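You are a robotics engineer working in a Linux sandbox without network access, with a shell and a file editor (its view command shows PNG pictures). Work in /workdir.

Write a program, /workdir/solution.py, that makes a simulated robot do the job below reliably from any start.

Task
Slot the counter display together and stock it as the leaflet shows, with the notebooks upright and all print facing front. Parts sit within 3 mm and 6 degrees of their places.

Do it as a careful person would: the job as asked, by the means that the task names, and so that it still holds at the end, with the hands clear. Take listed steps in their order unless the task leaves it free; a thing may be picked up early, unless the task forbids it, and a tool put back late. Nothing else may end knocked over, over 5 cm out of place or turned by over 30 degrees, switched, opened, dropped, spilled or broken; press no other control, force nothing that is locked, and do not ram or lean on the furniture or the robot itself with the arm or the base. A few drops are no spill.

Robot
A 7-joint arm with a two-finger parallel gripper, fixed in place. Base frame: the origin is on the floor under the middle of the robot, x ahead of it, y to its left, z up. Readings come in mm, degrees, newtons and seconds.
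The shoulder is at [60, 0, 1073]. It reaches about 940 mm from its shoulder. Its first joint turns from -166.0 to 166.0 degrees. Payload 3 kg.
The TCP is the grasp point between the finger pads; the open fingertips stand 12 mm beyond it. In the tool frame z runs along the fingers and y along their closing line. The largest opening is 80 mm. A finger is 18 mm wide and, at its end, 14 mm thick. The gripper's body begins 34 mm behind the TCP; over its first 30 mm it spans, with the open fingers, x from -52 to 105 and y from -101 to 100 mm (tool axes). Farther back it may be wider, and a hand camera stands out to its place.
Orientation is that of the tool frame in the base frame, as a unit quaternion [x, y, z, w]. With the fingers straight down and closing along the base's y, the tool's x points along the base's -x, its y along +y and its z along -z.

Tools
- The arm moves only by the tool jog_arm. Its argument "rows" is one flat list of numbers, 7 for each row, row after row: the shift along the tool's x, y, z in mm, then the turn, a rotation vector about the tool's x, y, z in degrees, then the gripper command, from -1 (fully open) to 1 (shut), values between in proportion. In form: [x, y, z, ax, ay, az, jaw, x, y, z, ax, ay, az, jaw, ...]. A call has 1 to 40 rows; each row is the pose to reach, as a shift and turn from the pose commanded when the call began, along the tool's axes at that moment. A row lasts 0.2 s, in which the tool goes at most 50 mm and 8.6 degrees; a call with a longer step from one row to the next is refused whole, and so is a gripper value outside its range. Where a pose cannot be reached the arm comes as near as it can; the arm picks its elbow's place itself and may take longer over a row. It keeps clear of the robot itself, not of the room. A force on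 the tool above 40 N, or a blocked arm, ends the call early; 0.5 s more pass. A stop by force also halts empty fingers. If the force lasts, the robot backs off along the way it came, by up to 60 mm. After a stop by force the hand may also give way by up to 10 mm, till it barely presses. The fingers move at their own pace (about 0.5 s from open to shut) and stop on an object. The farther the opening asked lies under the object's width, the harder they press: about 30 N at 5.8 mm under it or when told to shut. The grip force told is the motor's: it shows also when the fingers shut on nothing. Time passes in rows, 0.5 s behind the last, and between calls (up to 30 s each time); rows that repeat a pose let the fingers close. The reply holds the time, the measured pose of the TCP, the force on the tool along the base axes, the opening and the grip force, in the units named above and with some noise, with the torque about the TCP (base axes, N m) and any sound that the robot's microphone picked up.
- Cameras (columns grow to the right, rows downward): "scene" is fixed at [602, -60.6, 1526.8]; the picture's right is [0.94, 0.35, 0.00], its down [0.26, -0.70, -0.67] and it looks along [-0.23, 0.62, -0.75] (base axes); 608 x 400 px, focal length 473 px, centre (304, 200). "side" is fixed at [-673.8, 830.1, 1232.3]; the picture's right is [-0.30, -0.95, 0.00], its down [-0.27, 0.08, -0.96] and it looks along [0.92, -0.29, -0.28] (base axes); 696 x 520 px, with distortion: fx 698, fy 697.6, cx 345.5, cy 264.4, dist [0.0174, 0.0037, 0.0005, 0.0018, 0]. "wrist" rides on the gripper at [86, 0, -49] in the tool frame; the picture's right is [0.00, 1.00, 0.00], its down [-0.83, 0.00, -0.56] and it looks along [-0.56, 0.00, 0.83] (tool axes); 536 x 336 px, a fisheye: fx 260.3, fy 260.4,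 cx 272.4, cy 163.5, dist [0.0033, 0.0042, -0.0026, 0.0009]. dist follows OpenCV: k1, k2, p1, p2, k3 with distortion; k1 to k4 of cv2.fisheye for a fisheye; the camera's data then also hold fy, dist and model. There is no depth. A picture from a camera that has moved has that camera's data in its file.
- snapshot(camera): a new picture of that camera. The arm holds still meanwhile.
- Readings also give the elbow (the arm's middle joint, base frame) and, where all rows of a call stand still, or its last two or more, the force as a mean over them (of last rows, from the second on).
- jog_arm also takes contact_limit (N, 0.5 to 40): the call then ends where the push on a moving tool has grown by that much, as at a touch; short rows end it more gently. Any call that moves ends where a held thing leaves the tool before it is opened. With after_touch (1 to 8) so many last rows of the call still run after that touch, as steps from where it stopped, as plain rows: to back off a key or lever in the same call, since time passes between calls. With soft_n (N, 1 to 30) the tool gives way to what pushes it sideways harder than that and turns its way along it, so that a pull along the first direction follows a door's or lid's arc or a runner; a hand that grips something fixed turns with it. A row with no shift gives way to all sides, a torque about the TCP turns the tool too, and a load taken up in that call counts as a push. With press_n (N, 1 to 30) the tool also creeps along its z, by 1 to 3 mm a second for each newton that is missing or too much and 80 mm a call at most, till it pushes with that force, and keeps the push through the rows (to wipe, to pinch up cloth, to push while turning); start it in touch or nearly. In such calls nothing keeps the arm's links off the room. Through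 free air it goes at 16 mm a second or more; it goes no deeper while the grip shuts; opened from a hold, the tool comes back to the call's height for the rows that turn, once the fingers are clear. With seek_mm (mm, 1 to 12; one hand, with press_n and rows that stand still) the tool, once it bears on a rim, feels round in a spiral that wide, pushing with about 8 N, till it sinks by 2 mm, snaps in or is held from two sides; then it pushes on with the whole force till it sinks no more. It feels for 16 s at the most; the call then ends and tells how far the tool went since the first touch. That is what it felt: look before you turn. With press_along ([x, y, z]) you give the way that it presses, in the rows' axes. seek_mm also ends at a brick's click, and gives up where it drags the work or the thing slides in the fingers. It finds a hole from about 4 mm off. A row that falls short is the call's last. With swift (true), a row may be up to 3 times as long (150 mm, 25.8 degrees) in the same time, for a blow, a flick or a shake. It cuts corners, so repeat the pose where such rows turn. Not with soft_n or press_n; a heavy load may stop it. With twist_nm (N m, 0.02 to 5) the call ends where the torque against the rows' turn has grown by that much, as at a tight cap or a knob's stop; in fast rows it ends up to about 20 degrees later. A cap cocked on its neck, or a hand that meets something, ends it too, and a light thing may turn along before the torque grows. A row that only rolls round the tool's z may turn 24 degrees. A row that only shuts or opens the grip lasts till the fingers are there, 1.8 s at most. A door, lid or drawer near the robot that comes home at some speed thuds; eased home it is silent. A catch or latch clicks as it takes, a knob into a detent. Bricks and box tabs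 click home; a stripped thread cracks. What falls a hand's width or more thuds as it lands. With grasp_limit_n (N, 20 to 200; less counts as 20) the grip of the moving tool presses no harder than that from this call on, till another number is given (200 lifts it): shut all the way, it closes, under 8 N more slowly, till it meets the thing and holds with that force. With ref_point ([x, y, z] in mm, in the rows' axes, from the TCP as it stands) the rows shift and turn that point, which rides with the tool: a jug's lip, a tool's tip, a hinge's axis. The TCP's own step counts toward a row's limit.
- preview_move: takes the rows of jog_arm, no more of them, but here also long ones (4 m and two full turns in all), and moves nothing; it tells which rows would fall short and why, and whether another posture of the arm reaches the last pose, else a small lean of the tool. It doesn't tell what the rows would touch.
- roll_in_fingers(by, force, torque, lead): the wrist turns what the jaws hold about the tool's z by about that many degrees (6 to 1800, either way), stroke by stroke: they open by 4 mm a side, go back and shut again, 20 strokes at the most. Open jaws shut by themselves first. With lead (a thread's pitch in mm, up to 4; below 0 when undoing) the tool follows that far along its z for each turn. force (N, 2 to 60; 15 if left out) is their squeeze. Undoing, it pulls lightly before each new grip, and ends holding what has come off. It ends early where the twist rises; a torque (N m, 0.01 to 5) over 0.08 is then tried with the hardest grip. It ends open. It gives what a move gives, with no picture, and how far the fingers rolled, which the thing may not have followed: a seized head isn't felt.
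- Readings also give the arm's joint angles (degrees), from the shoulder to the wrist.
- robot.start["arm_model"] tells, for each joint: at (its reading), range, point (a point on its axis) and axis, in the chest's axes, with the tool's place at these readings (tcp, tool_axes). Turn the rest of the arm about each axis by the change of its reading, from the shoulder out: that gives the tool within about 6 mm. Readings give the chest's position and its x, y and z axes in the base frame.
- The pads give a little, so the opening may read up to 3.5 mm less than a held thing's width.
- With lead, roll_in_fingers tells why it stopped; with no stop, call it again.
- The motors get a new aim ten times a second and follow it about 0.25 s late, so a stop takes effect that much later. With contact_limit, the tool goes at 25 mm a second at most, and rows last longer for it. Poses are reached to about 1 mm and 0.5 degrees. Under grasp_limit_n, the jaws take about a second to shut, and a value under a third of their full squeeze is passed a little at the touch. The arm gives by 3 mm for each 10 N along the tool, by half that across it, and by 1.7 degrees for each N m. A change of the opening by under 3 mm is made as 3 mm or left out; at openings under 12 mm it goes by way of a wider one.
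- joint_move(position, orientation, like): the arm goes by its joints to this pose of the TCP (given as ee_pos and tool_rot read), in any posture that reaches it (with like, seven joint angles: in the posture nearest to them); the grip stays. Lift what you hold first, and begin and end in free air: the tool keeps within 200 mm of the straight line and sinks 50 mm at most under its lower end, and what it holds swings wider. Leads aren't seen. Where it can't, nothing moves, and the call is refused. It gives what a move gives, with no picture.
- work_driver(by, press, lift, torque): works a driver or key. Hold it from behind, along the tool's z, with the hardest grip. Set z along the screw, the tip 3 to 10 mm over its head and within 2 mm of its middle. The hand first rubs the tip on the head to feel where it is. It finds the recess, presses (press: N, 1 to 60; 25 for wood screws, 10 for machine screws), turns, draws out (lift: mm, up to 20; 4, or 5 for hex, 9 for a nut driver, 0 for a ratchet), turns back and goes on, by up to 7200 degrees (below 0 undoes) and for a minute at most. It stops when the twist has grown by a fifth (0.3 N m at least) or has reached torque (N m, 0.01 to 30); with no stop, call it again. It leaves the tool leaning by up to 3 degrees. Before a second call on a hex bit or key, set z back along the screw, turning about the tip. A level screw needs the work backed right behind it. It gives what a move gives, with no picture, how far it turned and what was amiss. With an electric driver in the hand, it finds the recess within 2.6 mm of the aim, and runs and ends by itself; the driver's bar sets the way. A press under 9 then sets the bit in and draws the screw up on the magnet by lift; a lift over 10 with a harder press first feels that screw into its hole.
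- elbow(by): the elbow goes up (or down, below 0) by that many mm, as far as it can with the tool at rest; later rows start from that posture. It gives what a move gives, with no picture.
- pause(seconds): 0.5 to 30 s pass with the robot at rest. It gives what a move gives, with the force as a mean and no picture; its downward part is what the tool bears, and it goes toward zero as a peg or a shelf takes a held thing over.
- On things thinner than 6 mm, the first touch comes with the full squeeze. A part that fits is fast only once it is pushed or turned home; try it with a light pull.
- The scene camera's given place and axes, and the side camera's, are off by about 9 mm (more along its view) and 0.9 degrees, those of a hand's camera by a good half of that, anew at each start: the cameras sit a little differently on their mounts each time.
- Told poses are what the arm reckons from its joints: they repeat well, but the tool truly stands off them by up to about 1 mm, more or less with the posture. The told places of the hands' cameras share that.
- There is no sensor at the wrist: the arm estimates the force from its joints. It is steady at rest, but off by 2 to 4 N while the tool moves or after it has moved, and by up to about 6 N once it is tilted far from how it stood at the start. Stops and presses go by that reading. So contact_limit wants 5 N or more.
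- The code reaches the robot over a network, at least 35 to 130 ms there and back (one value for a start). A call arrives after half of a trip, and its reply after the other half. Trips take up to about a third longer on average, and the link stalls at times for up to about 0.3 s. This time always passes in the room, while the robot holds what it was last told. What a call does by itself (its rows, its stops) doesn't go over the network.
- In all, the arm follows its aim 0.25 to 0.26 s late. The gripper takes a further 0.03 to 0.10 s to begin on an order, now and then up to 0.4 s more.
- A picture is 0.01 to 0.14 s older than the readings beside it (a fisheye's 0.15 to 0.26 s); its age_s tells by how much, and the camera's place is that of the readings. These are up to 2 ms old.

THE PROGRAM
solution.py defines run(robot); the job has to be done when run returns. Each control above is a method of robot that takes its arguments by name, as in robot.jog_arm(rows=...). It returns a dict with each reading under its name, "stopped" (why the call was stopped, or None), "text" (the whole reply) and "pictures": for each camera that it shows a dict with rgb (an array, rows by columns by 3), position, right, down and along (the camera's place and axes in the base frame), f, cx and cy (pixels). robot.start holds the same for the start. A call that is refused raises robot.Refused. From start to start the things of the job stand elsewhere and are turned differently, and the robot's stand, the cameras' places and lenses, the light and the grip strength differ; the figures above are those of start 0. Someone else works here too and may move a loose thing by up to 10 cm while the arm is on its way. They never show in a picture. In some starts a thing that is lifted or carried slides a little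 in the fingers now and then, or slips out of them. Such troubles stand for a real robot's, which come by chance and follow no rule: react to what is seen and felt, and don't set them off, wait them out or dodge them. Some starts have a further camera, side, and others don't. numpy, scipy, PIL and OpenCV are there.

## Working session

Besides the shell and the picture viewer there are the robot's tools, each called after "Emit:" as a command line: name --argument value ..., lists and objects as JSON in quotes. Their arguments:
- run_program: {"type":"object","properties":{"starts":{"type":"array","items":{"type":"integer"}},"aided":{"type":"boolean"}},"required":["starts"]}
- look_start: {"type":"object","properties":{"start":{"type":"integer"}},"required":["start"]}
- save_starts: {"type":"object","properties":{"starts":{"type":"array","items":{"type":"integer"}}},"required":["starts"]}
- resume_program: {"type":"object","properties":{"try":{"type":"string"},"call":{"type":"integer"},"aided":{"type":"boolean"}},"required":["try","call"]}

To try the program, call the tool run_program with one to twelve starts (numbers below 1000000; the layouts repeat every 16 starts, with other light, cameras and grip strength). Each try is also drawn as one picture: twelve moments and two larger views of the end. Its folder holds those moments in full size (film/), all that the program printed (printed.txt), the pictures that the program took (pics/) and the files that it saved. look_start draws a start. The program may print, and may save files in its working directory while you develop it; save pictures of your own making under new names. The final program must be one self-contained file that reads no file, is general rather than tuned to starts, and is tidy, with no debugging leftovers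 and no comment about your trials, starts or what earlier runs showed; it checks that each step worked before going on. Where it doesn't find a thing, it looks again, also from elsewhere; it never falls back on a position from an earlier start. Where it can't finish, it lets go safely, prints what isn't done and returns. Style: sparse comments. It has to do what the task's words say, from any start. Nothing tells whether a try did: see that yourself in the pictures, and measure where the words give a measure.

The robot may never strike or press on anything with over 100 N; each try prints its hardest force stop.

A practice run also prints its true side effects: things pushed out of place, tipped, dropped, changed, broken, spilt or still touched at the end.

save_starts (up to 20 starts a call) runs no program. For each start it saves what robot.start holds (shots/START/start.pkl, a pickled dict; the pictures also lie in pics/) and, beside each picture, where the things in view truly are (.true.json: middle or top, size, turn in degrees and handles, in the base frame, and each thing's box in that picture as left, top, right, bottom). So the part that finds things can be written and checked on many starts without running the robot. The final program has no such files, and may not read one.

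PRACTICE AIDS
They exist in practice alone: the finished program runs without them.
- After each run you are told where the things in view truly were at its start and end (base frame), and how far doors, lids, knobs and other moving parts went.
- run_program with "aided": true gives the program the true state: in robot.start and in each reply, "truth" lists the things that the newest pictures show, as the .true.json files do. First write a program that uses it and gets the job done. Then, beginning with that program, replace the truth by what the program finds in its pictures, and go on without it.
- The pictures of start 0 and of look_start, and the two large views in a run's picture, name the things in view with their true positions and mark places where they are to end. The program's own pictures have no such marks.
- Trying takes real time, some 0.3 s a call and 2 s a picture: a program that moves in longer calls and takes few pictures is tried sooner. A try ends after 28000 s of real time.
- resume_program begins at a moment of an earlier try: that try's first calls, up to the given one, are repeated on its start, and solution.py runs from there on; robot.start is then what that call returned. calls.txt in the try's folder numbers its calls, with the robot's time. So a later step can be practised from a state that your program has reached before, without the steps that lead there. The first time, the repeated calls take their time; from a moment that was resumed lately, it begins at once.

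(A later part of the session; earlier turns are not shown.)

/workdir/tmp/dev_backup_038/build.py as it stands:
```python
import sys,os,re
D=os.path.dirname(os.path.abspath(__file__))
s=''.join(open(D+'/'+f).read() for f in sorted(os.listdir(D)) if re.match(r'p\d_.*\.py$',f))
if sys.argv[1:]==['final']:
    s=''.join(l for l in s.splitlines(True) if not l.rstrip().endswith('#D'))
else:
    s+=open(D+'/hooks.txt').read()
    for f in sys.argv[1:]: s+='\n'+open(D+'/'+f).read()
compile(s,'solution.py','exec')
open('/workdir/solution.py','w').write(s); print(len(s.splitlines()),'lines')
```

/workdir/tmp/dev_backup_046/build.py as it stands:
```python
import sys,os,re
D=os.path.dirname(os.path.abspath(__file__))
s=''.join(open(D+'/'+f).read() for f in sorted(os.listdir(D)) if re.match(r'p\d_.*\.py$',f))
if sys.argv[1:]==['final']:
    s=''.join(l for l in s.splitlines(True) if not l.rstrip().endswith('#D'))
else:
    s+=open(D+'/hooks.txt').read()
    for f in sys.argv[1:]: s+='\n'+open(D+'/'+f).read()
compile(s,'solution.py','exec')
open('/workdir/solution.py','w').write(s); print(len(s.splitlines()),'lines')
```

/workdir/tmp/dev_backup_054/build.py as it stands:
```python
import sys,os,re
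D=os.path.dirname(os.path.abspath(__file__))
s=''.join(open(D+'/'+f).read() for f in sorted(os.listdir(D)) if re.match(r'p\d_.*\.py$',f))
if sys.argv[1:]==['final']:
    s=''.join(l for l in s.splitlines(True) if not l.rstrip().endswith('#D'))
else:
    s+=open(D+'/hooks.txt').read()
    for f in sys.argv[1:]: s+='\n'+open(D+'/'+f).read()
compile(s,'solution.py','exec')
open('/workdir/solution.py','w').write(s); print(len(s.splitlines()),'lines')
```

Emit:
run_program --starts '[3036,3037,3038,3039,3040,3041,3042,3043,3044,3045,3046,3047]'

```text
start 3036: the program ran to its end; ended at 934 s after 373 calls; force stops 0; side effects: none; picture: runs/054_start3036/film.png
truly, at the start (base frame, mm): display plinth middle [557.0, 563.0, 766.0], turned 135.0 degrees; side board middle [595.0, 185.0, 807.0], turned -33.0 degrees; side board middle [692.0, 122.0, 807.0], turned -33.0 degrees; low cross board middle [229.0, 640.0, 772.0], turned -57.0 degrees; medium cross board middle [276.0, 670.0, 785.0], turned -57.0 degrees; tall cross board middle [326.0, 702.0, 798.0], turned -57.0 degrees; divider middle [673.0, 200.0, 800.0], turned -33.0 degrees; display notebook middle [790.0, 273.0, 811.0], turned -33.0 degrees; display notebook middle [659.0, 281.0, 811.0], turned -33.0 degrees; display notebook middle [754.0, 219.0, 811.0], turned -33.0 degrees; display notebook middle [694.0, 335.0, 811.0], turned -33.0 degrees; header sign middle [378.0, 735.0, 870.0], turned -57.0 degrees; board holder middle [305.0, 689.0, 760.0], turned -57.0 degrees
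truly, at the end (base frame, mm): display plinth middle [521.0, 450.0, 766.0], turned 138.0 degrees; side board middle [597.0, 400.0, 807.0], turned -132.0 degrees; side board middle [462.0, 520.0, 807.0], turned -132.0 degrees; low cross board middle [541.0, 473.0, 786.0], turned 138.0 degrees; medium cross board middle [529.0, 460.0, 799.0], turned 138.0 degrees; tall cross board middle [518.0, 447.0, 812.0], turned -42.0 degrees; divider middle [530.0, 460.0, 834.0], turned -132.0 degrees; display notebook middle [569.0, 436.0, 825.0], turned 139.0 degrees; display notebook middle [501.0, 496.0, 825.0], turned 139.0 degrees; display notebook middle [557.0, 424.0, 855.0], turned 138.0 degrees; display notebook middle [490.0, 483.0, 855.0], turned 138.0 degrees; header sign middle [501.0, 427.0, 870.0], turned 138.0 degrees; board holder middle [304.0, 688.0, 760.0], turned -57.0 degrees

start 3037: the program ran to its end; ended at 827 s after 342 calls; force stops 1, the hardest at 62 N; side effects: none; picture: runs/054_start3037/film.png
truly, at the start (base frame, mm): display plinth middle [374.0, 469.0, 766.0], turned 132.0 degrees; side board middle [546.0, 205.0, 807.0], turned -14.0 degrees; side board middle [659.0, 177.0, 807.0], turned -14.0 degrees; low cross board middle [106.0, 691.0, 772.0], turned -55.0 degrees; medium cross board middle [151.0, 722.0, 785.0], turned -55.0 degrees; tall cross board middle [200.0, 756.0, 798.0], turned -55.0 degrees; divider middle [616.0, 245.0, 800.0], turned -14.0 degrees; display notebook middle [701.0, 352.0, 811.0], turned -14.0 degrees; display notebook middle [575.0, 317.0, 811.0], turned -14.0 degrees; display notebook middle [685.0, 289.0, 811.0], turned -14.0 degrees; display notebook middle [590.0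, 380.0, 811.0], turned -14.0 degrees; header sign middle [251.0, 791.0, 870.0], turned -55.0 degrees; board holder middle [180.0, 742.0, 760.0], turned -55.0 degrees
truly, at the end (base frame, mm): display plinth middle [374.0, 468.0, 766.0], turned 132.0 degrees; side board middle [443.0, 409.0, 807.0], turned -138.0 degrees; side board middle [324.0, 544.0, 807.0], turned -138.0 degrees; low cross board middle [396.0, 487.0, 786.0], turned -48.0 degrees; medium cross board middle [384.0, 476.0, 799.0], turned 132.0 degrees; tall cross board middle [371.0, 465.0, 812.0], turned -49.0 degrees; divider middle [384.0, 476.0, 834.0], turned -138.0 degrees; display notebook middle [419.0, 448.0, 825.0], turned 132.0 degrees; display notebook middle [360.0, 516.0, 825.0], turned 132.0 degrees; display notebook middle [407.0, 437.0, 855.0], turned 132.0 degrees; display notebook middle [349.0, 502.0, 855.0], turned 132.0 degrees; header sign middle [351.0, 448.0, 870.0], turned 132.0 degrees; board holder middle [181.0, 742.0, 760.0], turned -55.0 degrees

start 3038: the program ran to its end; ended at 811 s after 349 calls; force stops 0; side effects: none; picture: runs/054_start3038/film.png
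truly, at the start (base frame, mm): display plinth middle [323.0, 447.0, 766.0], turned -139.0 degrees; side board middle [404.0, 233.0, 807.0], turned -34.0 degrees; side board middle [500.0, 168.0, 807.0], turned -34.0 degrees; low cross board middle [124.0, 641.0, 772.0], turned -50.0 degrees; medium cross board middle [166.0, 676.0, 785.0], turned -50.0 degrees; tall cross board middle [212.0, 715.0, 798.0], turned -50.0 degrees; divider middle [483.0, 246.0, 800.0], turned -34.0 degrees; display notebook middle [600.0, 317.0, 811.0], turned -34.0 degrees; display notebook middle [469.0, 328.0, 811.0], turned -34.0 degrees; display notebook middle [563.0, 264.0, 811.0], turned -34.0 degrees; display notebook middle [506.0, 381.0, 811.0], turned -34.0 degrees; header sign middle [259.0, 754.0, 870.0], turned -50.0 degrees; book holder middle [502.0, 275.0, 752.0], turned -34.0 degrees
truly, at the end (base frame, mm): display plinth middle [346.0, 415.0, 766.0], turned -150.0 degrees; side board middle [417.0, 471.0, 807.0], turned -60.0 degrees; side board middle [261.0, 382.0, 807.0], turned -60.0 degrees; low cross board middle [331.0, 441.0, 786.0], turned -150.0 degrees; medium cross board middle [340.0, 426.0, 799.0], turned -150.0 degrees; tall cross board middle [348.0, 412.0, 812.0], turned -150.0 degrees; divider middle [340.0, 427.0, 834.0], turned -60.0 degrees; display notebook middle [375.0, 456.0, 825.0], turned -150.0 degrees; display notebook middle [296.0, 411.0, 825.0], turned -150.0 degrees; display notebook middle [382.0, 441.0, 855.0], turned -150.0 degrees; display notebook middle [306.0, 396.0, 855.0], turned -151.0 degrees; header sign middle [361.0, 389.0, 870.0], turned -150.0 degrees; board holder middle [195.0, 701.0, 760.0], turned -51.0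 degrees

start 3039: the program ran to its end; ended at 764 s after 332 calls; force stops 0; side effects: none; picture: runs/054_start3039/film.png
truly, at the start (base frame, mm): display plinth middle [347.0, 524.0, 766.0], turned -139.0 degrees; side board middle [395.0, 345.0, 807.0], turned -57.0 degrees; side board middle [459.0, 247.0, 807.0], turned -57.0 degrees; low cross board middle [73.0, 724.0, 772.0], turned -42.0 degrees; medium cross board middle [110.0, 765.0, 785.0], turned -42.0 degrees; tall cross board middle [150.0, 810.0, 798.0], turned -42.0 degrees; divider middle [473.0, 326.0, 800.0], turned -57.0 degrees; display notebook middle [609.0, 347.0, 811.0], turned -57.0 degrees; display notebook middle [492.0, 407.0, 811.0], turned -57.0 degrees; display notebook middle [554.0, 311.0, 811.0], turned -57.0 degrees; display notebook middle [546.0, 442.0, 811.0], turned -57.0 degrees; header sign middle [191.0, 855.0, 870.0], turned -42.0 degrees
truly, at the end (base frame, mm): display plinth middle [347.0, 524.0, 766.0], turned -139.0 degrees; side board middle [406.0, 593.0, 807.0], turned -49.0 degrees; side board middle [270.0, 475.0, 807.0], turned -49.0 degrees; low cross board middle [327.0, 547.0, 786.0], turned -139.0 degrees; medium cross board middle [338.0, 534.0, 799.0], turned 41.0 degrees; tall cross board middle [349.0, 521.0, 812.0], turned 41.0 degrees; divider middle [338.0, 534.0, 834.0], turned -49.0 degrees; display notebook middle [367.0, 570.0, 825.0], turned -139.0 degrees; display notebook middle [299.0, 510.0, 825.0], turned -138.0 degrees; display notebook middle [378.0, 557.0, 855.0], turned -139.0 degrees; display notebook middle [310.0, 496.0, 855.0], turned -139.0 degrees; header sign middle [365.0, 503.0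, 870.0], turned -139.0 degrees; board holder middle [135.0, 791.0, 760.0], turned -43.0 degrees

start 3040: the program ran to its end; ended at 798 s after 347 calls; force stops 0; side effects: none; picture: runs/054_start3040/film.png
truly, at the start (base frame, mm): display plinth middle [444.0, 518.0, 766.0], turned 45.0 degrees; side board middle [485.0, 350.0, 807.0], turned -66.0 degrees; side board middle [533.0, 244.0, 807.0], turned -66.0 degrees; low cross board middle [279.0, 619.0, 772.0], turned -16.0 degrees; medium cross board middle [294.0, 672.0, 785.0], turned -16.0 degrees; tall cross board middle [311.0, 730.0, 798.0], turned -16.0 degrees; divider middle [559.0, 319.0, 800.0], turned -66.0 degrees; display notebook middle [697.0, 318.0, 811.0], turned -66.0 degrees; display notebook middle [591.0, 396.0, 811.0], turned -66.0 degrees; display notebook middle [637.0, 292.0, 811.0], turned -66.0 degrees; display notebook middle [650.0, 422.0, 811.0], turned -66.0 degrees; header sign middle [328.0, 789.0, 870.0], turned -16.0 degrees
truly, at the end (base frame, mm): display plinth middle [444.0, 517.0, 766.0], turned 45.0 degrees; side board middle [389.0, 444.0, 807.0], turned 135.0 degrees; side board middle [517.0, 571.0, 807.0], turned 135.0 degrees; low cross board middle [465.0, 495.0, 786.0], turned -135.0 degrees; medium cross board middle [453.0, 507.0, 799.0], turned 45.0 degrees; tall cross board middle [441.0, 519.0, 812.0], turned 45.0 degrees; divider middle [453.0, 507.0, 834.0], turned 135.0 degrees; display notebook middle [427.0, 470.0, 825.0], turned 45.0 degrees; display notebook middle [491.0, 533.0, 825.0], turned 45.0 degrees; display notebook middle [415.0, 482.0, 855.0], turned 45.0 degrees; display notebook middle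 [478.0, 546.0, 855.0], turned 45.0 degrees; header sign middle [422.0, 538.0, 870.0], turned 45.0 degrees; board holder middle [304.0, 706.0, 760.0], turned -16.0 degrees

start 3041: the program ran to its end; ended at 719 s after 314 calls; force stops 0; side effects: none; picture: runs/054_start3041/film.png
truly, at the start (base frame, mm): display plinth middle [445.0, 381.0, 766.0], turned 32.0 degrees; side board middle [495.0, 183.0, 807.0], turned -54.0 degrees; side board middle [563.0, 89.0, 807.0], turned -54.0 degrees; low cross board middle [120.0, 580.0, 772.0], turned -56.0 degrees; medium cross board middle [165.0, 611.0, 785.0], turned -56.0 degrees; tall cross board middle [215.0, 645.0, 798.0], turned -56.0 degrees; divider middle [573.0, 168.0, 800.0], turned -54.0 degrees; display notebook middle [708.0, 195.0, 811.0], turned -54.0 degrees; display notebook middle [589.0, 249.0, 811.0], turned -54.0 degrees; display notebook middle [656.0, 157.0, 811.0], turned -54.0 degrees; display notebook middle [642.0, 287.0, 811.0], turned -54.0 degrees; header sign middle [266.0, 679.0, 870.0], turned -56.0 degrees; book holder middle [602.0, 188.0, 752.0], turned -54.0 degrees
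truly, at the end (base frame, mm): display plinth middle [444.0, 380.0, 766.0], turned 32.0 degrees; side board middle [375.0, 321.0, 807.0], turned 122.0 degrees; side board middle [527.0, 417.0, 807.0], turned 122.0 degrees; low cross board middle [460.0, 354.0, 786.0], turned 32.0 degrees; medium cross board middle [451.0, 369.0, 799.0], turned 32.0 degrees; tall cross board middle [442.0, 383.0, 812.0], turned 32.0 degrees; divider middle [451.0, 368.0, 834.0], turned 122.0 degrees; display notebook middle [418.0, 338.0, 825.0], turned 32.0 degrees; display notebook middle [493.0, 386.0, 825.0], turned 32.0 degrees; display notebook middle [408.0, 351.0, 855.0], turned 33.0 degrees; display notebook middle [485.0, 400.0, 855.0], turned 32.0 degrees; header sign middle [428.0, 406.0, 870.0], turned 32.0 degrees; book holder middle [602.0, 189.0, 752.0], turned -54.0 degrees; leaflet middle [625.0, 674.0, 873.0], turned -46.0 degrees

start 3042: the program ran to its end; ended at 746 s after 329 calls; force stops 0; side effects: none; picture: runs/054_start3042/film.png
truly, at the start (base frame, mm): display plinth middle [665.0, 171.0, 766.0], turned -77.0 degrees; side board middle [576.0, -46.0, 807.0], turned -106.0 degrees; side board middle [544.0, -157.0, 807.0], turned -106.0 degrees; low cross board middle [612.0, 434.0, 772.0], turned -94.0 degrees; medium cross board middle [667.0, 431.0, 785.0], turned -94.0 degrees; tall cross board middle [727.0, 426.0, 798.0], turned -94.0 degrees; divider middle [613.0, -116.0, 800.0], turned -106.0 degrees; display notebook middle [717.0, -206.0, 811.0], turned -106.0 degrees; display notebook middle [686.0, -78.0, 811.0], turned -106.0 degrees; display notebook middle [655.0, -188.0, 811.0], turned -106.0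 degrees; display notebook middle [749.0, -96.0, 811.0], turned -106.0 degrees; header sign middle [788.0, 422.0, 870.0], turned -94.0 degrees; board holder middle [702.0, 428.0, 760.0], turned -94.0 degrees
truly, at the end (base frame, mm): display plinth middle [661.0, 124.0, 766.0], turned -76.0 degrees; side board middle [627.0, 208.0, 807.0], turned 14.0 degrees; side board middle [669.0, 34.0, 807.0], turned 14.0 degrees; low cross board middle [631.0, 117.0, 786.0], turned -76.0 degrees; medium cross board middle [648.0, 121.0, 799.0], turned -76.0 degrees; tall cross board middle [664.0, 125.0, 812.0], turned -76.0 degrees; divider middle [648.0, 121.0, 834.0], turned 14.0 degrees; display notebook middle [630.0, 162.0, 825.0], turned -76.0 degrees; display notebook middle [651.0, 75.0, 825.0], turned -76.0 degrees; display notebook middle [646.0, 166.0, 855.0], turned -76.0 degrees; display notebook middle [667.0, 81.0, 855.0], turned -76.0 degrees; header sign middle [690.0, 131.0, 870.0], turned -76.0 degrees; board holder middle [703.0, 427.0, 760.0], turned -94.0 degrees

start 3043: the program ran to its end; ended at 1001 s after 424 calls; force stops 0; side effects: none; picture: runs/054_start3043/film.png
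truly, at the start (base frame, mm): display plinth middle [556.0, 527.0, 766.0], turned 120.0 degrees; side board middle [619.0, 272.0, 807.0], turned -42.0 degrees; side board middle [704.0, 193.0, 807.0], turned -42.0 degrees; low cross board middle [290.0, 637.0, 772.0], turned -16.0 degrees; medium cross board middle [304.0, 690.0, 785.0], turned -16.0 degrees; tall cross board middle [320.0, 747.0, 798.0], turned -16.0 degrees; divider middle [698.0, 273.0, 800.0], turned -42.0 degrees; display notebook middle [825.0, 327.0, 811.0], turned -42.0 degrees; display notebook middle [697.0, 356.0, 811.0], turned -42.0 degrees; display notebook middle [781.0, 279.0, 811.0], turned -42.0 degrees; display notebook middle [740.0, 404.0, 811.0], turned -42.0 degrees; header sign middle [337.0, 807.0, 870.0], turned -16.0 degrees; board holder middle [314.0, 723.0, 760.0], turned -16.0 degrees
truly, at the end (base frame, mm): display plinth middle [539.0, 509.0, 766.0], turned 120.0 degrees; side board middle [596.0, 438.0, 807.0], turned -150.0 degrees; side board middle [505.0, 593.0, 807.0], turned -150.0 degrees; low cross board middle [565.0, 524.0, 786.0], turned 120.0 degrees; medium cross board middle [551.0, 515.0, 799.0], turned 120.0 degrees; tall cross board middle [536.0, 507.0, 812.0], turned 120.0 degrees; divider middle [551.0, 515.0, 834.0], turned -150.0 degrees; display notebook middle [582.0, 480.0, 825.0], turned 120.0 degrees; display notebook middle [536.0, 557.0, 825.0], turned 120.0 degrees; display notebook middle [566.0, 472.0, 855.0], turned 120.0 degrees; display notebook middle [521.0, 548.0, 855.0], turned 120.0 degrees; header sign middle [514.0, 494.0, 870.0], turned 120.0 degrees; book holder middle [722.0, 299.0, 752.0], turned -43.0 degrees
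Trying again: there is no clear way down

start 3044: the program ran to its end; ended at 717 s after 316 calls; force stops 0; side effects: none; picture: runs/054_start3044/film.png
truly, at the start (base frame, mm): display plinth middle [352.0, 520.0, 766.0], turned -138.0 degrees; side board middle [506.0, 305.0, 807.0], turned -53.0 degrees; side board middle [576.0, 213.0, 807.0], turned -53.0 degrees; low cross board middle [82.0, 663.0, 772.0], turned -50.0 degrees; medium cross board middle [125.0, 698.0, 785.0], turned -50.0 degrees; tall cross board middle [171.0, 736.0, 798.0], turned -50.0 degrees; divider middle [585.0, 292.0, 800.0], turned -53.0 degrees; display notebook middle [719.0, 322.0, 811.0], turned -53.0 degrees; display notebook middle [599.0, 374.0, 811.0], turned -53.0 degrees; display notebook middle [667.0, 283.0, 811.0], turned -53.0 degrees; display notebook middle [650.0, 413.0, 811.0], turned -53.0 degrees; header sign middle [218.0, 776.0, 870.0], turned -50.0 degrees; book holder middle [613.0, 313.0, 752.0], turned -53.0 degrees
truly, at the end (base frame, mm): display plinth middle [385.0, 482.0, 766.0], turned -132.0 degrees; side board middle [435.0, 557.0, 807.0], turned -42.0 degrees; side board middle [315.0, 424.0, 807.0], turned -42.0 degrees; low cross board middle [362.0, 502.0, 786.0], turned 48.0 degrees; medium cross board middle [375.0, 491.0, 799.0], turned -132.0 degrees; tall cross board middle [388.0, 480.0, 812.0], turned -132.0 degrees; divider middle [375.0, 491.0, 834.0], turned -42.0 degrees; display notebook middle [398.0, 529.0, 825.0], turned -132.0 degrees; display notebook middle [339.0, 463.0, 825.0], turned -132.0 degrees; display notebook middle [411.0, 518.0, 855.0], turned -132.0 degrees; display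 notebook middle [350.0, 451.0, 855.0], turned -132.0 degrees; header sign middle [405.0, 463.0, 870.0], turned -132.0 degrees; board holder middle [160.0, 696.0, 760.0], turned -50.0 degrees

start 3045: the program ran to its end; ended at 1192 s after 500 calls; force stops 0; side effects: none; picture: runs/054_start3045/film.png
truly, at the start (base frame, mm): display plinth middle [433.0, 454.0, 766.0], turned -129.0 degrees; side board middle [475.0, 166.0, 807.0], turned -45.0 degrees; side board middle [557.0, 84.0, 807.0], turned -45.0 degrees; low cross board middle [155.0, 600.0, 772.0], turned -9.0 degrees; medium cross board middle [164.0, 655.0, 785.0], turned -9.0 degrees; tall cross board middle [173.0, 714.0, 798.0], turned -9.0 degrees; divider middle [555.0, 164.0, 800.0], turned -45.0 degrees; display notebook middle [683.0, 212.0, 811.0], turned -45.0 degrees; display notebook middle [556.0, 246.0, 811.0], turned -45.0 degrees; display notebook middle [637.0, 166.0, 811.0], turned -45.0 degrees; display notebook middle [602.0, 293.0, 811.0], turned -45.0 degrees; header sign middle [182.0, 775.0, 870.0], turned -9.0 degrees; book holder middle [579.0, 189.0, 752.0], turned -45.0 degrees
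truly, at the end (base frame, mm): display plinth middle [433.0, 454.0, 766.0], turned -129.0 degrees; side board middle [480.0, 532.0, 807.0], turned -39.0 degrees; side board middle [366.0, 393.0, 807.0], turned -39.0 degrees; low cross board middle [410.0, 473.0, 786.0], turned 51.0 degrees; medium cross board middle [423.0, 463.0, 799.0], turned 51.0 degrees; tall cross board middle [436.0, 452.0, 812.0], turned 51.0 degrees; divider middle [423.0, 463.0, 835.0], turned -39.0 degrees; display notebook middle [445.0, 503.0, 825.0], turned -129.0 degrees; display notebook middle [388.0, 433.0, 825.0], turned -129.0 degrees; display notebook middle [456.0, 492.0, 855.0], turned -129.0 degrees; display notebook middle [401.0, 421.0, 855.0], turned -129.0 degrees; header sign middle [455.0, 436.0, 870.0], turned -129.0 degrees; book holder middle [579.0, 189.0, 752.0], turned -44.0 degrees
Trying again: the red notebook has slipped out of the fingers

start 3046: the program ran to its end; ended at 779 s after 350 calls; force stops 0; side effects: none; picture: runs/054_start3046/film.png
truly, at the start (base frame, mm): display plinth middle [435.0, 553.0, 766.0], turned -97.0 degrees; side board middle [528.0, 344.0, 807.0], turned -40.0 degrees; side board middle [617.0, 270.0, 807.0], turned -40.0 degrees; low cross board middle [184.0, 687.0, 772.0], turned -29.0 degrees; medium cross board middle [211.0, 735.0, 785.0], turned -29.0 degrees; tall cross board middle [240.0, 788.0, 798.0], turned -29.0 degrees; divider middle [608.0, 349.0, 800.0], turned -40.0 degrees; display notebook middle [731.0, 409.0, 811.0], turned -40.0 degrees; display notebook middle [602.0, 432.0, 811.0], turned -40.0 degrees; display notebook middle [690.0, 359.0, 811.0], turned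 -40.0 degrees; display notebook middle [644.0, 482.0, 811.0], turned -40.0 degrees; header sign middle [269.0, 841.0, 870.0], turned -29.0 degrees; board holder middle [228.0, 766.0, 760.0], turned -29.0 degrees
truly, at the end (base frame, mm): display plinth middle [420.0, 533.0, 766.0], turned -97.0 degrees; side board middle [418.0, 624.0, 807.0], turned -7.0 degrees; side board middle [396.0, 445.0, 807.0], turned -7.0 degrees; low cross board middle [390.0, 536.0, 786.0], turned -97.0 degrees; medium cross board middle [407.0, 534.0, 799.0], turned -97.0 degrees; tall cross board middle [424.0, 532.0, 812.0], turned -97.0 degrees; divider middle [407.0, 534.0, 834.0], turned -7.0 degrees; display notebook middle [403.0, 579.0, 825.0], turned -97.0 degrees; display notebook middle [392.0, 491.0, 825.0], turned -97.0 degrees; display notebook middle [421.0, 578.0, 855.0], turned -97.0 degrees; display notebook middle [409.0, 489.0, 855.0], turned -97.0 degrees; header sign middle [448.0, 529.0, 870.0], turned -97.0 degrees; board holder middle [230.0, 764.0, 760.0], turned -29.0 degrees

start 3047: the program ran to its end; ended at 835 s after 349 calls; force stops 0; side effects: none; picture: runs/054_start3047/film.png
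truly, at the start (base frame, mm): display plinth middle [448.0, 466.0, 766.0], turned 36.0 degrees; side board middle [541.0, 271.0, 807.0], turned -30.0 degrees; side board middle [642.0, 213.0, 807.0], turned -30.0 degrees; low cross board middle [160.0, 683.0, 772.0], turned -70.0 degrees; medium cross board middle [211.0, 702.0, 785.0], turned -70.0 degrees; tall cross board middle [268.0, 723.0, 798.0], turned -70.0 degrees; divider middle [619.0, 290.0, 800.0], turned -30.0 degrees; display notebook middle [730.0, 370.0, 811.0], turned -30.0 degrees; display notebook middle [599.0, 370.0, 811.0], turned -30.0 degrees; display notebook middle [698.0, 314.0, 811.0], turned -30.0 degrees; display notebook middle [631.0, 427.0, 811.0], turned -30.0 degrees; header sign middle [326.0, 744.0, 870.0], turned -70.0 degrees; board holder middle [244.0, 714.0, 760.0], turned -70.0 degrees
truly, at the end (base frame, mm): display plinth middle [448.0, 464.0, 766.0], turned 36.0 degrees; side board middle [383.0, 400.0, 807.0], turned 126.0 degrees; side board middle [528.0, 507.0, 807.0], turned 126.0 degrees; low cross board middle [465.0, 440.0, 786.0], turned -144.0 degrees; medium cross board middle [455.0, 453.0, 799.0], turned 36.0 degrees; tall cross board middle [445.0, 467.0, 812.0], turned 36.0 degrees; divider middle [455.0, 453.0, 834.0], turned 126.0 degrees; display notebook middle [424.0, 420.0, 825.0], turned 36.0 degrees; display notebook middle [497.0, 472.0, 825.0], turned 36.0 degrees; display notebook middle [414.0, 434.0, 855.0], turned 36.0 degrees; display notebook middle [488.0, 488.0, 855.0], turned 36.0 degrees; header sign middle [430.0, 489.0, 870.0], turned 36.0 degrees; board holder middle [245.0, 714.0, 760.0], turned -70.0 degrees
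```

```bash
cd /workdir/runs; ls 054_start3037 054_start3037/film; cat 054_start3037/printed.txt; grep -v -E 's (jog_arm|snapshot|elbow)$' 054_start3037/calls.txt | head; cat /workdir/dev/endcheck.py; ls 054_start3037/pics | wc -l
```

```text
054_start3037:
calls.txt
film
film.png
pics
printed.txt
solution.py

054_start3037/film:
00_0s.png
01_23s.png
02_77s.png
03_103s.png
04_130s.png
05_168s.png
06_244s.png
07_332s.png
08_415s.png
09_517s.png
10_710s.png
11_827s.png
# endcheck.py FILE : FILE holds lines "start: truly, at the end ..."; prints the worst offsets in the plinth's frame
import re,sys,numpy as np
from scipy.optimize import least_squares
NOM={'side board':[(-90,-13,807,90),(90,-13,807,90)],'low cross board':[(0,-30,786,0)],'medium cross board':[(0,-13,799,0)],'tall cross board':[(0,4,812,0)],
 'divider':[(0,-13,834,90)],'display notebook':[(-45,-21.5,825,0),(45,-21.5,825,0),(-45,-4.5,855,0),(45,-4.5,855,0)],'header sign':[(0,30,870,0)]}
for l in open(sys.argv[1]):
    if not l.strip(): continue
    T=[(n.strip(),np.array(eval(p)),float(a)) for n,p,a in re.findall(r'([a-z ]+) middle (\[[^\]]*\]), turned (-?[\d.]+)',l)]
    _,c,a=[t for t in T if t[0]=='display plinth'][0]
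    def res(v):
        R=np.array([[np.cos(np.radians(v[2])),np.sin(np.radians(v[2]))],[-np.sin(np.radians(v[2])),np.cos(np.radians(v[2]))]]); r=list(v[:2]-c0[:2])+[v[2]-a0]
        for name,p,b in T:
            if 'board' in name and name in NOM:
                q=R@(p[:2]-v[:2]); r+=list(q-min(NOM[name],key=lambda m:np.linalg.norm(q-m[:2]))[:2])
        return r
    c0,a0=c.copy(),a; v=least_squares(res,[c[0],c[1],a],bounds=([c[0]-.5,c[1]-.5,a-.5],[c[0]+.5,c[1]+.5,a+.5])).x; c=np.r_[v[:2],c[2]]; a=v[2]
    R=np.array([[np.cos(np.radians(a)),np.sin(np.radians(a))],[-np.sin(np.radians(a)),np.cos(np.radians(a))]])
    worst,wa,n=(0,''),0,0
    for name,p,b in T:
        if name not in NOM: continue
        q=np.r_[R@(p-c)[:2],p[2]]; m=min(NOM[name],key=lambda m:np.linalg.norm(q-m[:3])); n+=1
        per=180 if 'cross' in name else 360
        worst=max(worst,(np.linalg.norm(q-m[:3]),name)); wa=max(wa,abs((b-a-m[3]+per/2)%per-per/2))
    print(l.split(':')[0],n,'parts; worst %.1f mm (%s), %.0f deg'%(*worst,wa))
146
```

View /workdir/runs/054_start3037/film.png

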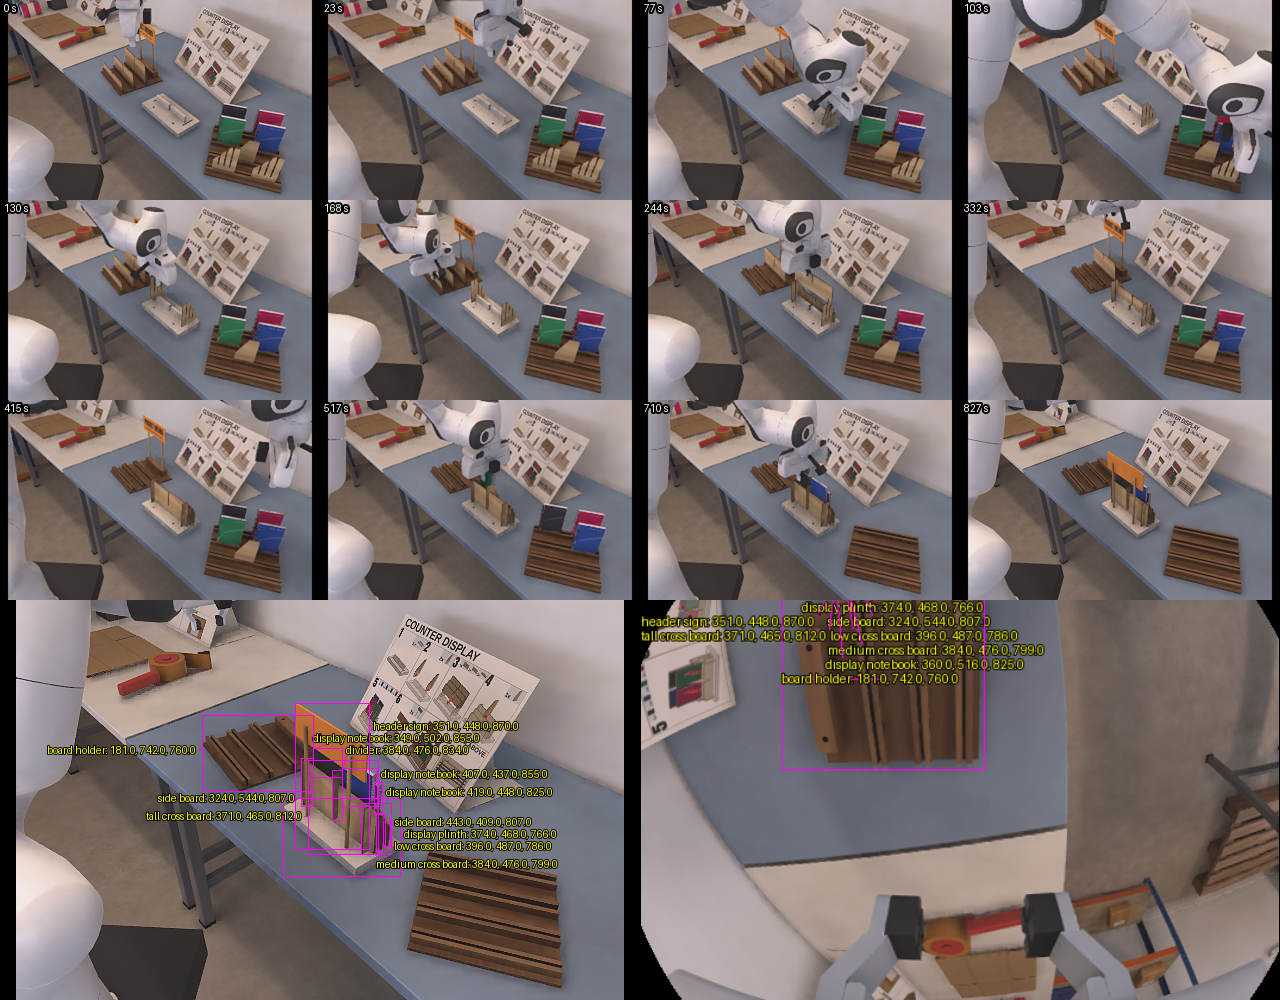

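```bash
cd /workdir/dev && cat > /workdir/tmp/ends054.txt <<'E'
3036: display plinth middle [521.0, 450.0, 766.0], turned 138.0 degrees; side board middle [597.0, 400.0, 807.0], turned -132.0 degrees; side board middle [462.0, 520.0, 807.0], turned -132.0 degrees; low cross board middle [541.0, 473.0, 786.0], turned 138.0 degrees; medium cross board middle [529.0, 460.0, 799.0], turned 138.0 degrees; tall cross board middle [518.0, 447.0, 812.0], turned -42.0 degrees; divider middle [530.0, 460.0, 834.0], turned -132.0 degrees; display notebook middle [569.0, 436.0, 825.0], turned 139.0 degrees; display notebook middle [501.0, 496.0, 825.0], turned 139.0 degrees; display notebook middle [557.0, 424.0, 855.0], turned 138.0 degrees; display notebook middle [490.0, 483.0, 855.0], turned 138.0 degrees; header sign middle [501.0, 427.0, 870.0], turned 138.0 degrees
3037: display plinth middle [374.0, 468.0, 766.0], turned 132.0 degrees; side board middle [443.0, 409.0, 807.0], turned -138.0 degrees; side board middle [324.0, 544.0, 807.0], turned -138.0 degrees; low cross board middle [396.0, 487.0, 786.0], turned -48.0 degrees; medium cross board middle [384.0, 476.0, 799.0], turned 132.0 degrees; tall cross board middle [371.0, 465.0, 812.0], turned -49.0 degrees; divider middle [384.0, 476.0, 834.0], turned -138.0 degrees; display notebook middle [419.0, 448.0, 825.0], turned 132.0 degrees; display notebook middle [360.0, 516.0, 825.0], turned 132.0 degrees; display notebook middle [407.0, 437.0, 855.0], turned 132.0 degrees; display notebook middle [349.0, 502.0, 855.0], turned 132.0 degrees; header sign middle [351.0, 448.0, 870.0], turned 132.0 degrees
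3038: display plinth middle [346.0, 415.0, 766.0], turned -150.0 degrees; side board middle [417.0, 471.0, 807.0], turned -60.0 degrees; side board middle [261.0, 382.0, 807.0], turned -60.0 degrees; low cross board middle [331.0, 441.0, 786.0], turned -150.0 degrees; medium cross board middle [340.0, 426.0, 799.0], turned -150.0 degrees; tall cross board middle [348.0, 412.0, 812.0], turned -150.0 degrees; divider middle [340.0, 427.0, 834.0], turned -60.0 degrees; display notebook middle [375.0, 456.0, 825.0], turned -150.0 degrees; display notebook middle [296.0, 411.0, 825.0], turned -150.0 degrees; display notebook middle [382.0, 441.0, 855.0], turned -150.0 degrees; display notebook middle [306.0, 396.0, 855.0], turned -151.0 degrees; header sign middle [361.0, 389.0, 870.0], turned -150.0 degrees
3039: display plinth middle [347.0, 524.0, 766.0], turned -139.0 degrees; side board middle [406.0, 593.0, 807.0], turned -49.0 degrees; side board middle [270.0, 475.0, 807.0], turned -49.0 degrees; low cross board middle [327.0, 547.0, 786.0], turned -139.0 degrees; medium cross board middle [338.0, 534.0, 799.0], turned 41.0 degrees; tall cross board middle [349.0, 521.0, 812.0], turned 41.0 degrees; divider middle [338.0, 534.0, 834.0], turned -49.0 degrees; display notebook middle [367.0, 570.0, 825.0], turned -139.0 degrees; display notebook middle [299.0, 510.0, 825.0], turned -138.0 degrees; display notebook middle [378.0, 557.0, 855.0], turned -139.0 degrees; display notebook middle [310.0, 496.0, 855.0], turned -139.0 degrees; header sign middle [365.0, 503.0, 870.0], turned -139.0 degrees
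3040: display plinth middle [444.0, 517.0, 766.0], turned 45.0 degrees; side board middle [389.0, 444.0, 807.0], turned 135.0 degrees; side board middle [517.0, 571.0, 807.0], turned 135.0 degrees; low cross board middle [465.0, 495.0, 786.0], turned -135.0 degrees; medium cross board middle [453.0, 507.0, 799.0], turned 45.0 degrees; tall cross board middle [441.0, 519.0, 812.0], turned 45.0 degrees; divider middle [453.0, 507.0, 834.0], turned 135.0 degrees; display notebook middle [427.0, 470.0, 825.0], turned 45.0 degrees; display notebook middle [491.0, 533.0, 825.0], turned 45.0 degrees; display notebook middle [415.0, 482.0, 855.0], turned 45.0 degrees; display notebook middle [478.0, 546.0, 855.0], turned 45.0 degrees; header sign middle [422.0, 538.0, 870.0], turned 45.0 degrees
3041: display plinth middle [444.0, 380.0, 766.0], turned 32.0 degrees; side board middle [375.0, 321.0, 807.0], turned 122.0 degrees; side board middle [527.0, 417.0, 807.0], turned 122.0 degrees; low cross board middle [460.0, 354.0, 786.0], turned 32.0 degrees; medium cross board middle [451.0, 369.0, 799.0], turned 32.0 degrees; tall cross board middle [442.0, 383.0, 812.0], turned 32.0 degrees; divider middle [451.0, 368.0, 834.0], turned 122.0 degrees; display notebook middle [418.0, 338.0, 825.0], turned 32.0 degrees; display notebook middle [493.0, 386.0, 825.0], turned 32.0 degrees; display notebook middle [408.0, 351.0, 855.0], turned 33.0 degrees; display notebook middle [485.0, 400.0, 855.0], turned 32.0 degrees; header sign middle [428.0, 406.0, 870.0], turned 32.0 degrees
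3042: display plinth middle [661.0, 124.0, 766.0], turned -76.0 degrees; side board middle [627.0, 208.0, 807.0], turned 14.0 degrees; side board middle [669.0, 34.0, 807.0], turned 14.0 degrees; low cross board middle [631.0, 117.0, 786.0], turned -76.0 degrees; medium cross board middle [648.0, 121.0, 799.0], turned -76.0 degrees; tall cross board middle [664.0, 125.0, 812.0], turned -76.0 degrees; divider middle [648.0, 121.0, 834.0], turned 14.0 degrees; display notebook middle [630.0, 162.0, 825.0], turned -76.0 degrees; display notebook middle [651.0, 75.0, 825.0], turned -76.0 degrees; display notebook middle [646.0, 166.0, 855.0], turned -76.0 degrees; display notebook middle [667.0, 81.0, 855.0], turned -76.0 degrees; header sign middle [690.0, 131.0, 870.0], turned -76.0 degrees
3043: display plinth middle [539.0, 509.0, 766.0], turned 120.0 degrees; side board middle [596.0, 438.0, 807.0], turned -150.0 degrees; side board middle [505.0, 593.0, 807.0], turned -150.0 degrees; low cross board middle [565.0, 524.0, 786.0], turned 120.0 degrees; medium cross board middle [551.0, 515.0, 799.0], turned 120.0 degrees; tall cross board middle [536.0, 507.0, 812.0], turned 120.0 degrees; divider middle [551.0, 515.0, 834.0], turned -150.0 degrees; display notebook middle [582.0, 480.0, 825.0], turned 120.0 degrees; display notebook middle [536.0, 557.0, 825.0], turned 120.0 degrees; display notebook middle [566.0, 472.0, 855.0], turned 120.0 degrees; display notebook middle [521.0, 548.0, 855.0], turned 120.0 degrees; header sign middle [514.0, 494.0, 870.0], turned 120.0 degrees
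3044: display plinth middle [385.0, 482.0, 766.0], turned -132.0 degrees; side board middle [435.0, 557.0, 807.0], turned -42.0 degrees; side board middle [315.0, 424.0, 807.0], turned -42.0 degrees; low cross board middle [362.0, 502.0, 786.0], turned 48.0 degrees; medium cross board middle [375.0, 491.0, 799.0], turned -132.0 degrees; tall cross board middle [388.0, 480.0, 812.0], turned -132.0 degrees; divider middle [375.0, 491.0, 834.0], turned -42.0 degrees; display notebook middle [398.0, 529.0, 825.0], turned -132.0 degrees; display notebook middle [339.0, 463.0, 825.0], turned -132.0 degrees; display notebook middle [411.0, 518.0, 855.0], turned -132.0 degrees; display notebook middle [350.0, 451.0, 855.0], turned -132.0 degrees; header sign middle [405.0, 463.0, 870.0], turned -132.0 degrees
3045: display plinth middle [433.0, 454.0, 766.0], turned -129.0 degrees; side board middle [480.0, 532.0, 807.0], turned -39.0 degrees; side board middle [366.0, 393.0, 807.0], turned -39.0 degrees; low cross board middle [410.0, 473.0, 786.0], turned 51.0 degrees; medium cross board middle [423.0, 463.0, 799.0], turned 51.0 degrees; tall cross board middle [436.0, 452.0, 812.0], turned 51.0 degrees; divider middle [423.0, 463.0, 835.0], turned -39.0 degrees; display notebook middle [445.0, 503.0, 825.0], turned -129.0 degrees; display notebook middle [388.0, 433.0, 825.0], turned -129.0 degrees; display notebook middle [456.0, 492.0, 855.0], turned -129.0 degrees; display notebook middle [401.0, 421.0, 855.0], turned -129.0 degrees; header sign middle [455.0, 436.0, 870.0], turned -129.0 degrees
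3046: display plinth middle [420.0, 533.0, 766.0], turned -97.0 degrees; side board middle [418.0, 624.0, 807.0], turned -7.0 degrees; side board middle [396.0, 445.0, 807.0], turned -7.0 degrees; low cross board middle [390.0, 536.0, 786.0], turned -97.0 degrees; medium cross board middle [407.0, 534.0, 799.0], turned -97.0 degrees; tall cross board middle [424.0, 532.0, 812.0], turned -97.0 degrees; divider middle [407.0, 534.0, 834.0], turned -7.0 degrees; display notebook middle [403.0, 579.0, 825.0], turned -97.0 degrees; display notebook middle [392.0, 491.0, 825.0], turned -97.0 degrees; display notebook middle [421.0, 578.0, 855.0], turned -97.0 degrees; display notebook middle [409.0, 489.0, 855.0], turned -97.0 degrees; header sign middle [448.0, 529.0, 870.0], turned -97.0 degrees
3047: display plinth middle [448.0, 464.0, 766.0], turned 36.0 degrees; side board middle [383.0, 400.0, 807.0], turned 126.0 degrees; side board middle [528.0, 507.0, 807.0], turned 126.0 degrees; low cross board middle [465.0, 440.0, 786.0], turned -144.0 degrees; medium cross board middle [455.0, 453.0, 799.0], turned 36.0 degrees; tall cross board middle [445.0, 467.0, 812.0], turned 36.0 degrees; divider middle [455.0, 453.0, 834.0], turned 126.0 degrees; display notebook middle [424.0, 420.0, 825.0], turned 36.0 degrees; display notebook middle [497.0, 472.0, 825.0], turned 36.0 degrees; display notebook middle [414.0, 434.0, 855.0], turned 36.0 degrees; display notebook middle [488.0, 488.0, 855.0], turned 36.0 degrees; header sign middle [430.0, 489.0, 870.0], turned 36.0 degrees
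E
python endcheck.py /workdir/tmp/ends054.txt; ls /workdir/runs/054_start3037/pics | head -4; cat /workdir/runs/054_start3037/pics/$(ls /workdir/runs/054_start3037/pics | grep json | tail -1); tail -42 /workdir/runs/054_start3037/calls.txt | awk '{printf "%s:%s%s ", $1,$2,substr($4,1,1)}'; python build.py
```

```text
3036 11 parts; worst 0.8 mm (header sign), 1 deg
3037 11 parts; worst 2.8 mm (display notebook), 1 deg
3038 11 parts; worst 1.6 mm (display notebook), 1 deg
3039 11 parts; worst 2.1 mm (display notebook), 1 deg
3040 11 parts; worst 1.4 mm (display notebook), 0 deg
3041 11 parts; worst 1.1 mm (display notebook), 1 deg
3042 11 parts; worst 1.8 mm (display notebook), 0 deg
3043 11 parts; worst 2.0 mm (display notebook), 0 deg
3044 11 parts; worst 2.2 mm (header sign), 0 deg
3045 11 parts; worst 2.1 mm (display notebook), 0 deg
3046 11 parts; worst 1.7 mm (header sign), 0 deg
3047 11 parts; worst 1.8 mm (display notebook), 0 deg
000_scene.json
000_scene.png
000_side.json
000_side.png
{"position": [180.2, 551.4, 851.8], "right": [-0.8127, -0.5826, -0.0019], "down": [-0.4817, 0.6702, 0.5644], "along": [-0.3276, 0.4596, -0.8255], "f": 260.3, "cx": 272.4, "cy": 163.5, "fy": 260.4, "dist": [0.0033, 0.0042, -0.0026, 0.0009], "model": "fisheye", "age_s": 0.228}301:741.6j 302:742.9j 303:744.9j 304:746.4j 305:749.7j 306:751.9j 307:751.9s 308:754.1j 309:754.1s 310:755.3j 311:759.2j 312:760.6j 313:763.6j 314:766.9j 315:771.7j 316:773.4j 317:773.5s 318:776.4j 319:776.5s 320:777.9j 321:783.8j 322:785.6j 323:789.6j 324:791.0j 325:793.5j 326:795.5j 327:795.6s 328:798.4j 329:799.9j 330:804.7j 331:806.4j 332:807.3e 333:807.3s 334:811.1j 335:811.1s 336:812.4j 337:815.0j 338:816.4j 339:820.9j 340:822.3j 341:824.2j 342:827.5j 2535 lines
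```

```bash
cd /workdir/dev && sed -e 's/^        per=180/        if "notebook" in name or "header" in name: ALL.append((m[:2],(q-m[:3]).round(1)))\n        per=180/' -e 's/^for l in open/ALL=[]\nfor l in open/' endcheck.py > endstat.py && cat >> endstat.py <<'E'
for key in sorted(set(k for k,_ in ALL)):
    A=np.array([d for k,d in ALL if k==key]); print(key,'x',A[:,0],'mean',A.mean(0).round(2),'sd',A.std(0).round(2))
E
python endstat.py /workdir/tmp/ends054.txt | tail -5; grep -n -i "notebook" p1_geo.py p2_vis.py p3_find.py | head -20
```

```text
(-45, -21.5) x [-0.5  0.4 -0.6 -0.5  0.3  0.7  0.9 -1.5  1.2 -0.3  1.1 -0. ] mean [0.1  0.08 0.  ] sd [0.78 0.5  0.  ]
(-45, -4.5) x [ 0.5  0.1  0.8 -0.2  0.2 -0.9  0.8 -0.3  0.7  1.3 -0.1  0.2] mean [ 0.26 -0.08  0.  ] sd [0.57 0.53 0.  ]
(0, 30) x [-0.7  0.4 -0.2 -0.  -0.4  0.4  0.2 -0.   0.6  0.3  0.2  0.7] mean [ 0.12 -0.4   0.  ] sd [0.39 1.07 0.  ]
(45, -21.5) x [ 0.2  0.4  0.3  0.2  0.1 -0.3  0.4 -1.8 -0.2  0.  -0.2 -0.4] mean [-0.11  0.08  0.  ] sd [0.57 0.65 0.  ]
(45, -4.5) x [-0.2 -2.8 -0.9  1.1 -0.   0.4 -1.6 -2.   1.3  1.1 -0.3  1.8] mean [-0.17  0.46  0.  ] sd [1.37 0.78 0.  ]
p1_geo.py:162:def notebook_shape(colour):
p1_geo.py:285:        self.notebooks = [Body(colour + " notebook", notebook_shape(colour), books, standing(x, y, 8), (1.5, 1, 0.2, 1.5, 0.2, 1))
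p1_geo.py:291:        for book in self.notebooks:
p1_geo.py:293:        self.parts = self.sides + self.boards + [self.divider] + self.notebooks + [self.header]
```

Emit:
run_program --starts '[3037,3043]' --aided true

```text
start 3037: the program ran to its end; ended at 831 s after 350 calls; force stops 0; side effects: none; picture: runs/055_start3037/film.png
truly, at the start (base frame, mm): display plinth middle [374.0, 469.0, 766.0], turned 132.0 degrees; side board middle [546.0, 205.0, 807.0], turned -14.0 degrees; side board middle [659.0, 177.0, 807.0], turned -14.0 degrees; low cross board middle [106.0, 691.0, 772.0], turned -55.0 degrees; medium cross board middle [151.0, 722.0, 785.0], turned -55.0 degrees; tall cross board middle [200.0, 756.0, 798.0], turned -55.0 degrees; divider middle [616.0, 245.0, 800.0], turned -14.0 degrees; display notebook middle [701.0, 352.0, 811.0], turned -14.0 degrees; display notebook middle [575.0, 317.0, 811.0], turned -14.0 degrees; display notebook middle [685.0, 289.0, 811.0], turned -14.0 degrees; display notebook middle [590.0, 380.0, 811.0], turned -14.0 degrees; header sign middle [251.0, 791.0, 870.0], turned -55.0 degrees; board holder middle [180.0, 742.0, 760.0], turned -55.0 degrees
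truly, at the end (base frame, mm): display plinth middle [373.0, 469.0, 766.0], turned 132.0 degrees; side board middle [443.0, 410.0, 807.0], turned -138.0 degrees; side board middle [323.0, 545.0, 807.0], turned -138.0 degrees; low cross board middle [395.0, 489.0, 786.0], turned -48.0 degrees; medium cross board middle [383.0, 477.0, 799.0], turned 132.0 degrees; tall cross board middle [370.0, 466.0, 812.0], turned -49.0 degrees; divider middle [383.0, 477.0, 834.0], turned -138.0 degrees; display notebook middle [419.0, 450.0, 825.0], turned 131.0 degrees; display notebook middle [360.0, 516.0, 825.0], turned 131.0 degrees; display notebook middle [406.0, 440.0, 855.0], turned 131.0 degrees; display notebook middle [348.0, 504.0, 855.0], turned 132.0 degrees; header sign middle [351.0, 449.0, 870.0], turned 131.0 degrees; board holder middle [180.0, 742.0, 760.0], turned -56.0 degrees
header end 350 calls 70 pictures 831.40 s; real 988.35 cpu 96.33

start 3043: the program ran to its end; ended at 927 s after 395 calls; force stops 0; side effects: none; picture: runs/055_start3043/film.png
truly, at the start (base frame, mm): display plinth middle [556.0, 527.0, 766.0], turned 120.0 degrees; side board middle [619.0, 272.0, 807.0], turned -42.0 degrees; side board middle [704.0, 193.0, 807.0], turned -42.0 degrees; low cross board middle [290.0, 637.0, 772.0], turned -16.0 degrees; medium cross board middle [304.0, 690.0, 785.0], turned -16.0 degrees; tall cross board middle [320.0, 747.0, 798.0], turned -16.0 degrees; divider middle [698.0, 273.0, 800.0], turned -42.0 degrees; display notebook middle [825.0, 327.0, 811.0], turned -42.0 degrees; display notebook middle [697.0, 356.0, 811.0], turned -42.0 degrees; display notebook middle [781.0, 279.0, 811.0], turned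 -42.0 degrees; display notebook middle [740.0, 404.0, 811.0], turned -42.0 degrees; header sign middle [337.0, 807.0, 870.0], turned -16.0 degrees; board holder middle [314.0, 723.0, 760.0], turned -16.0 degrees
truly, at the end (base frame, mm): display plinth middle [539.0, 507.0, 766.0], turned 120.0 degrees; side board middle [597.0, 435.0, 807.0], turned -150.0 degrees; side board middle [506.0, 590.0, 807.0], turned -150.0 degrees; low cross board middle [566.0, 522.0, 786.0], turned 120.0 degrees; medium cross board middle [551.0, 513.0, 799.0], turned 120.0 degrees; tall cross board middle [536.0, 505.0, 812.0], turned 120.0 degrees; divider middle [551.0, 513.0, 834.0], turned -150.0 degrees; display notebook middle [581.0, 478.0, 825.0], turned 120.0 degrees; display notebook middle [535.0, 556.0, 825.0], turned 120.0 degrees; display notebook middle [566.0, 470.0, 855.0], turned 120.0 degrees; display notebook middle [521.0, 547.0, 855.0], turned 120.0 degrees; header sign middle [513.0, 492.0, 870.0], turned 120.0 degrees; book holder middle [722.0, 300.0, 752.0], turned -42.0 degrees
header end 395 calls 79 pictures 926.70 s; real 1024.72 cpu 83.02
```

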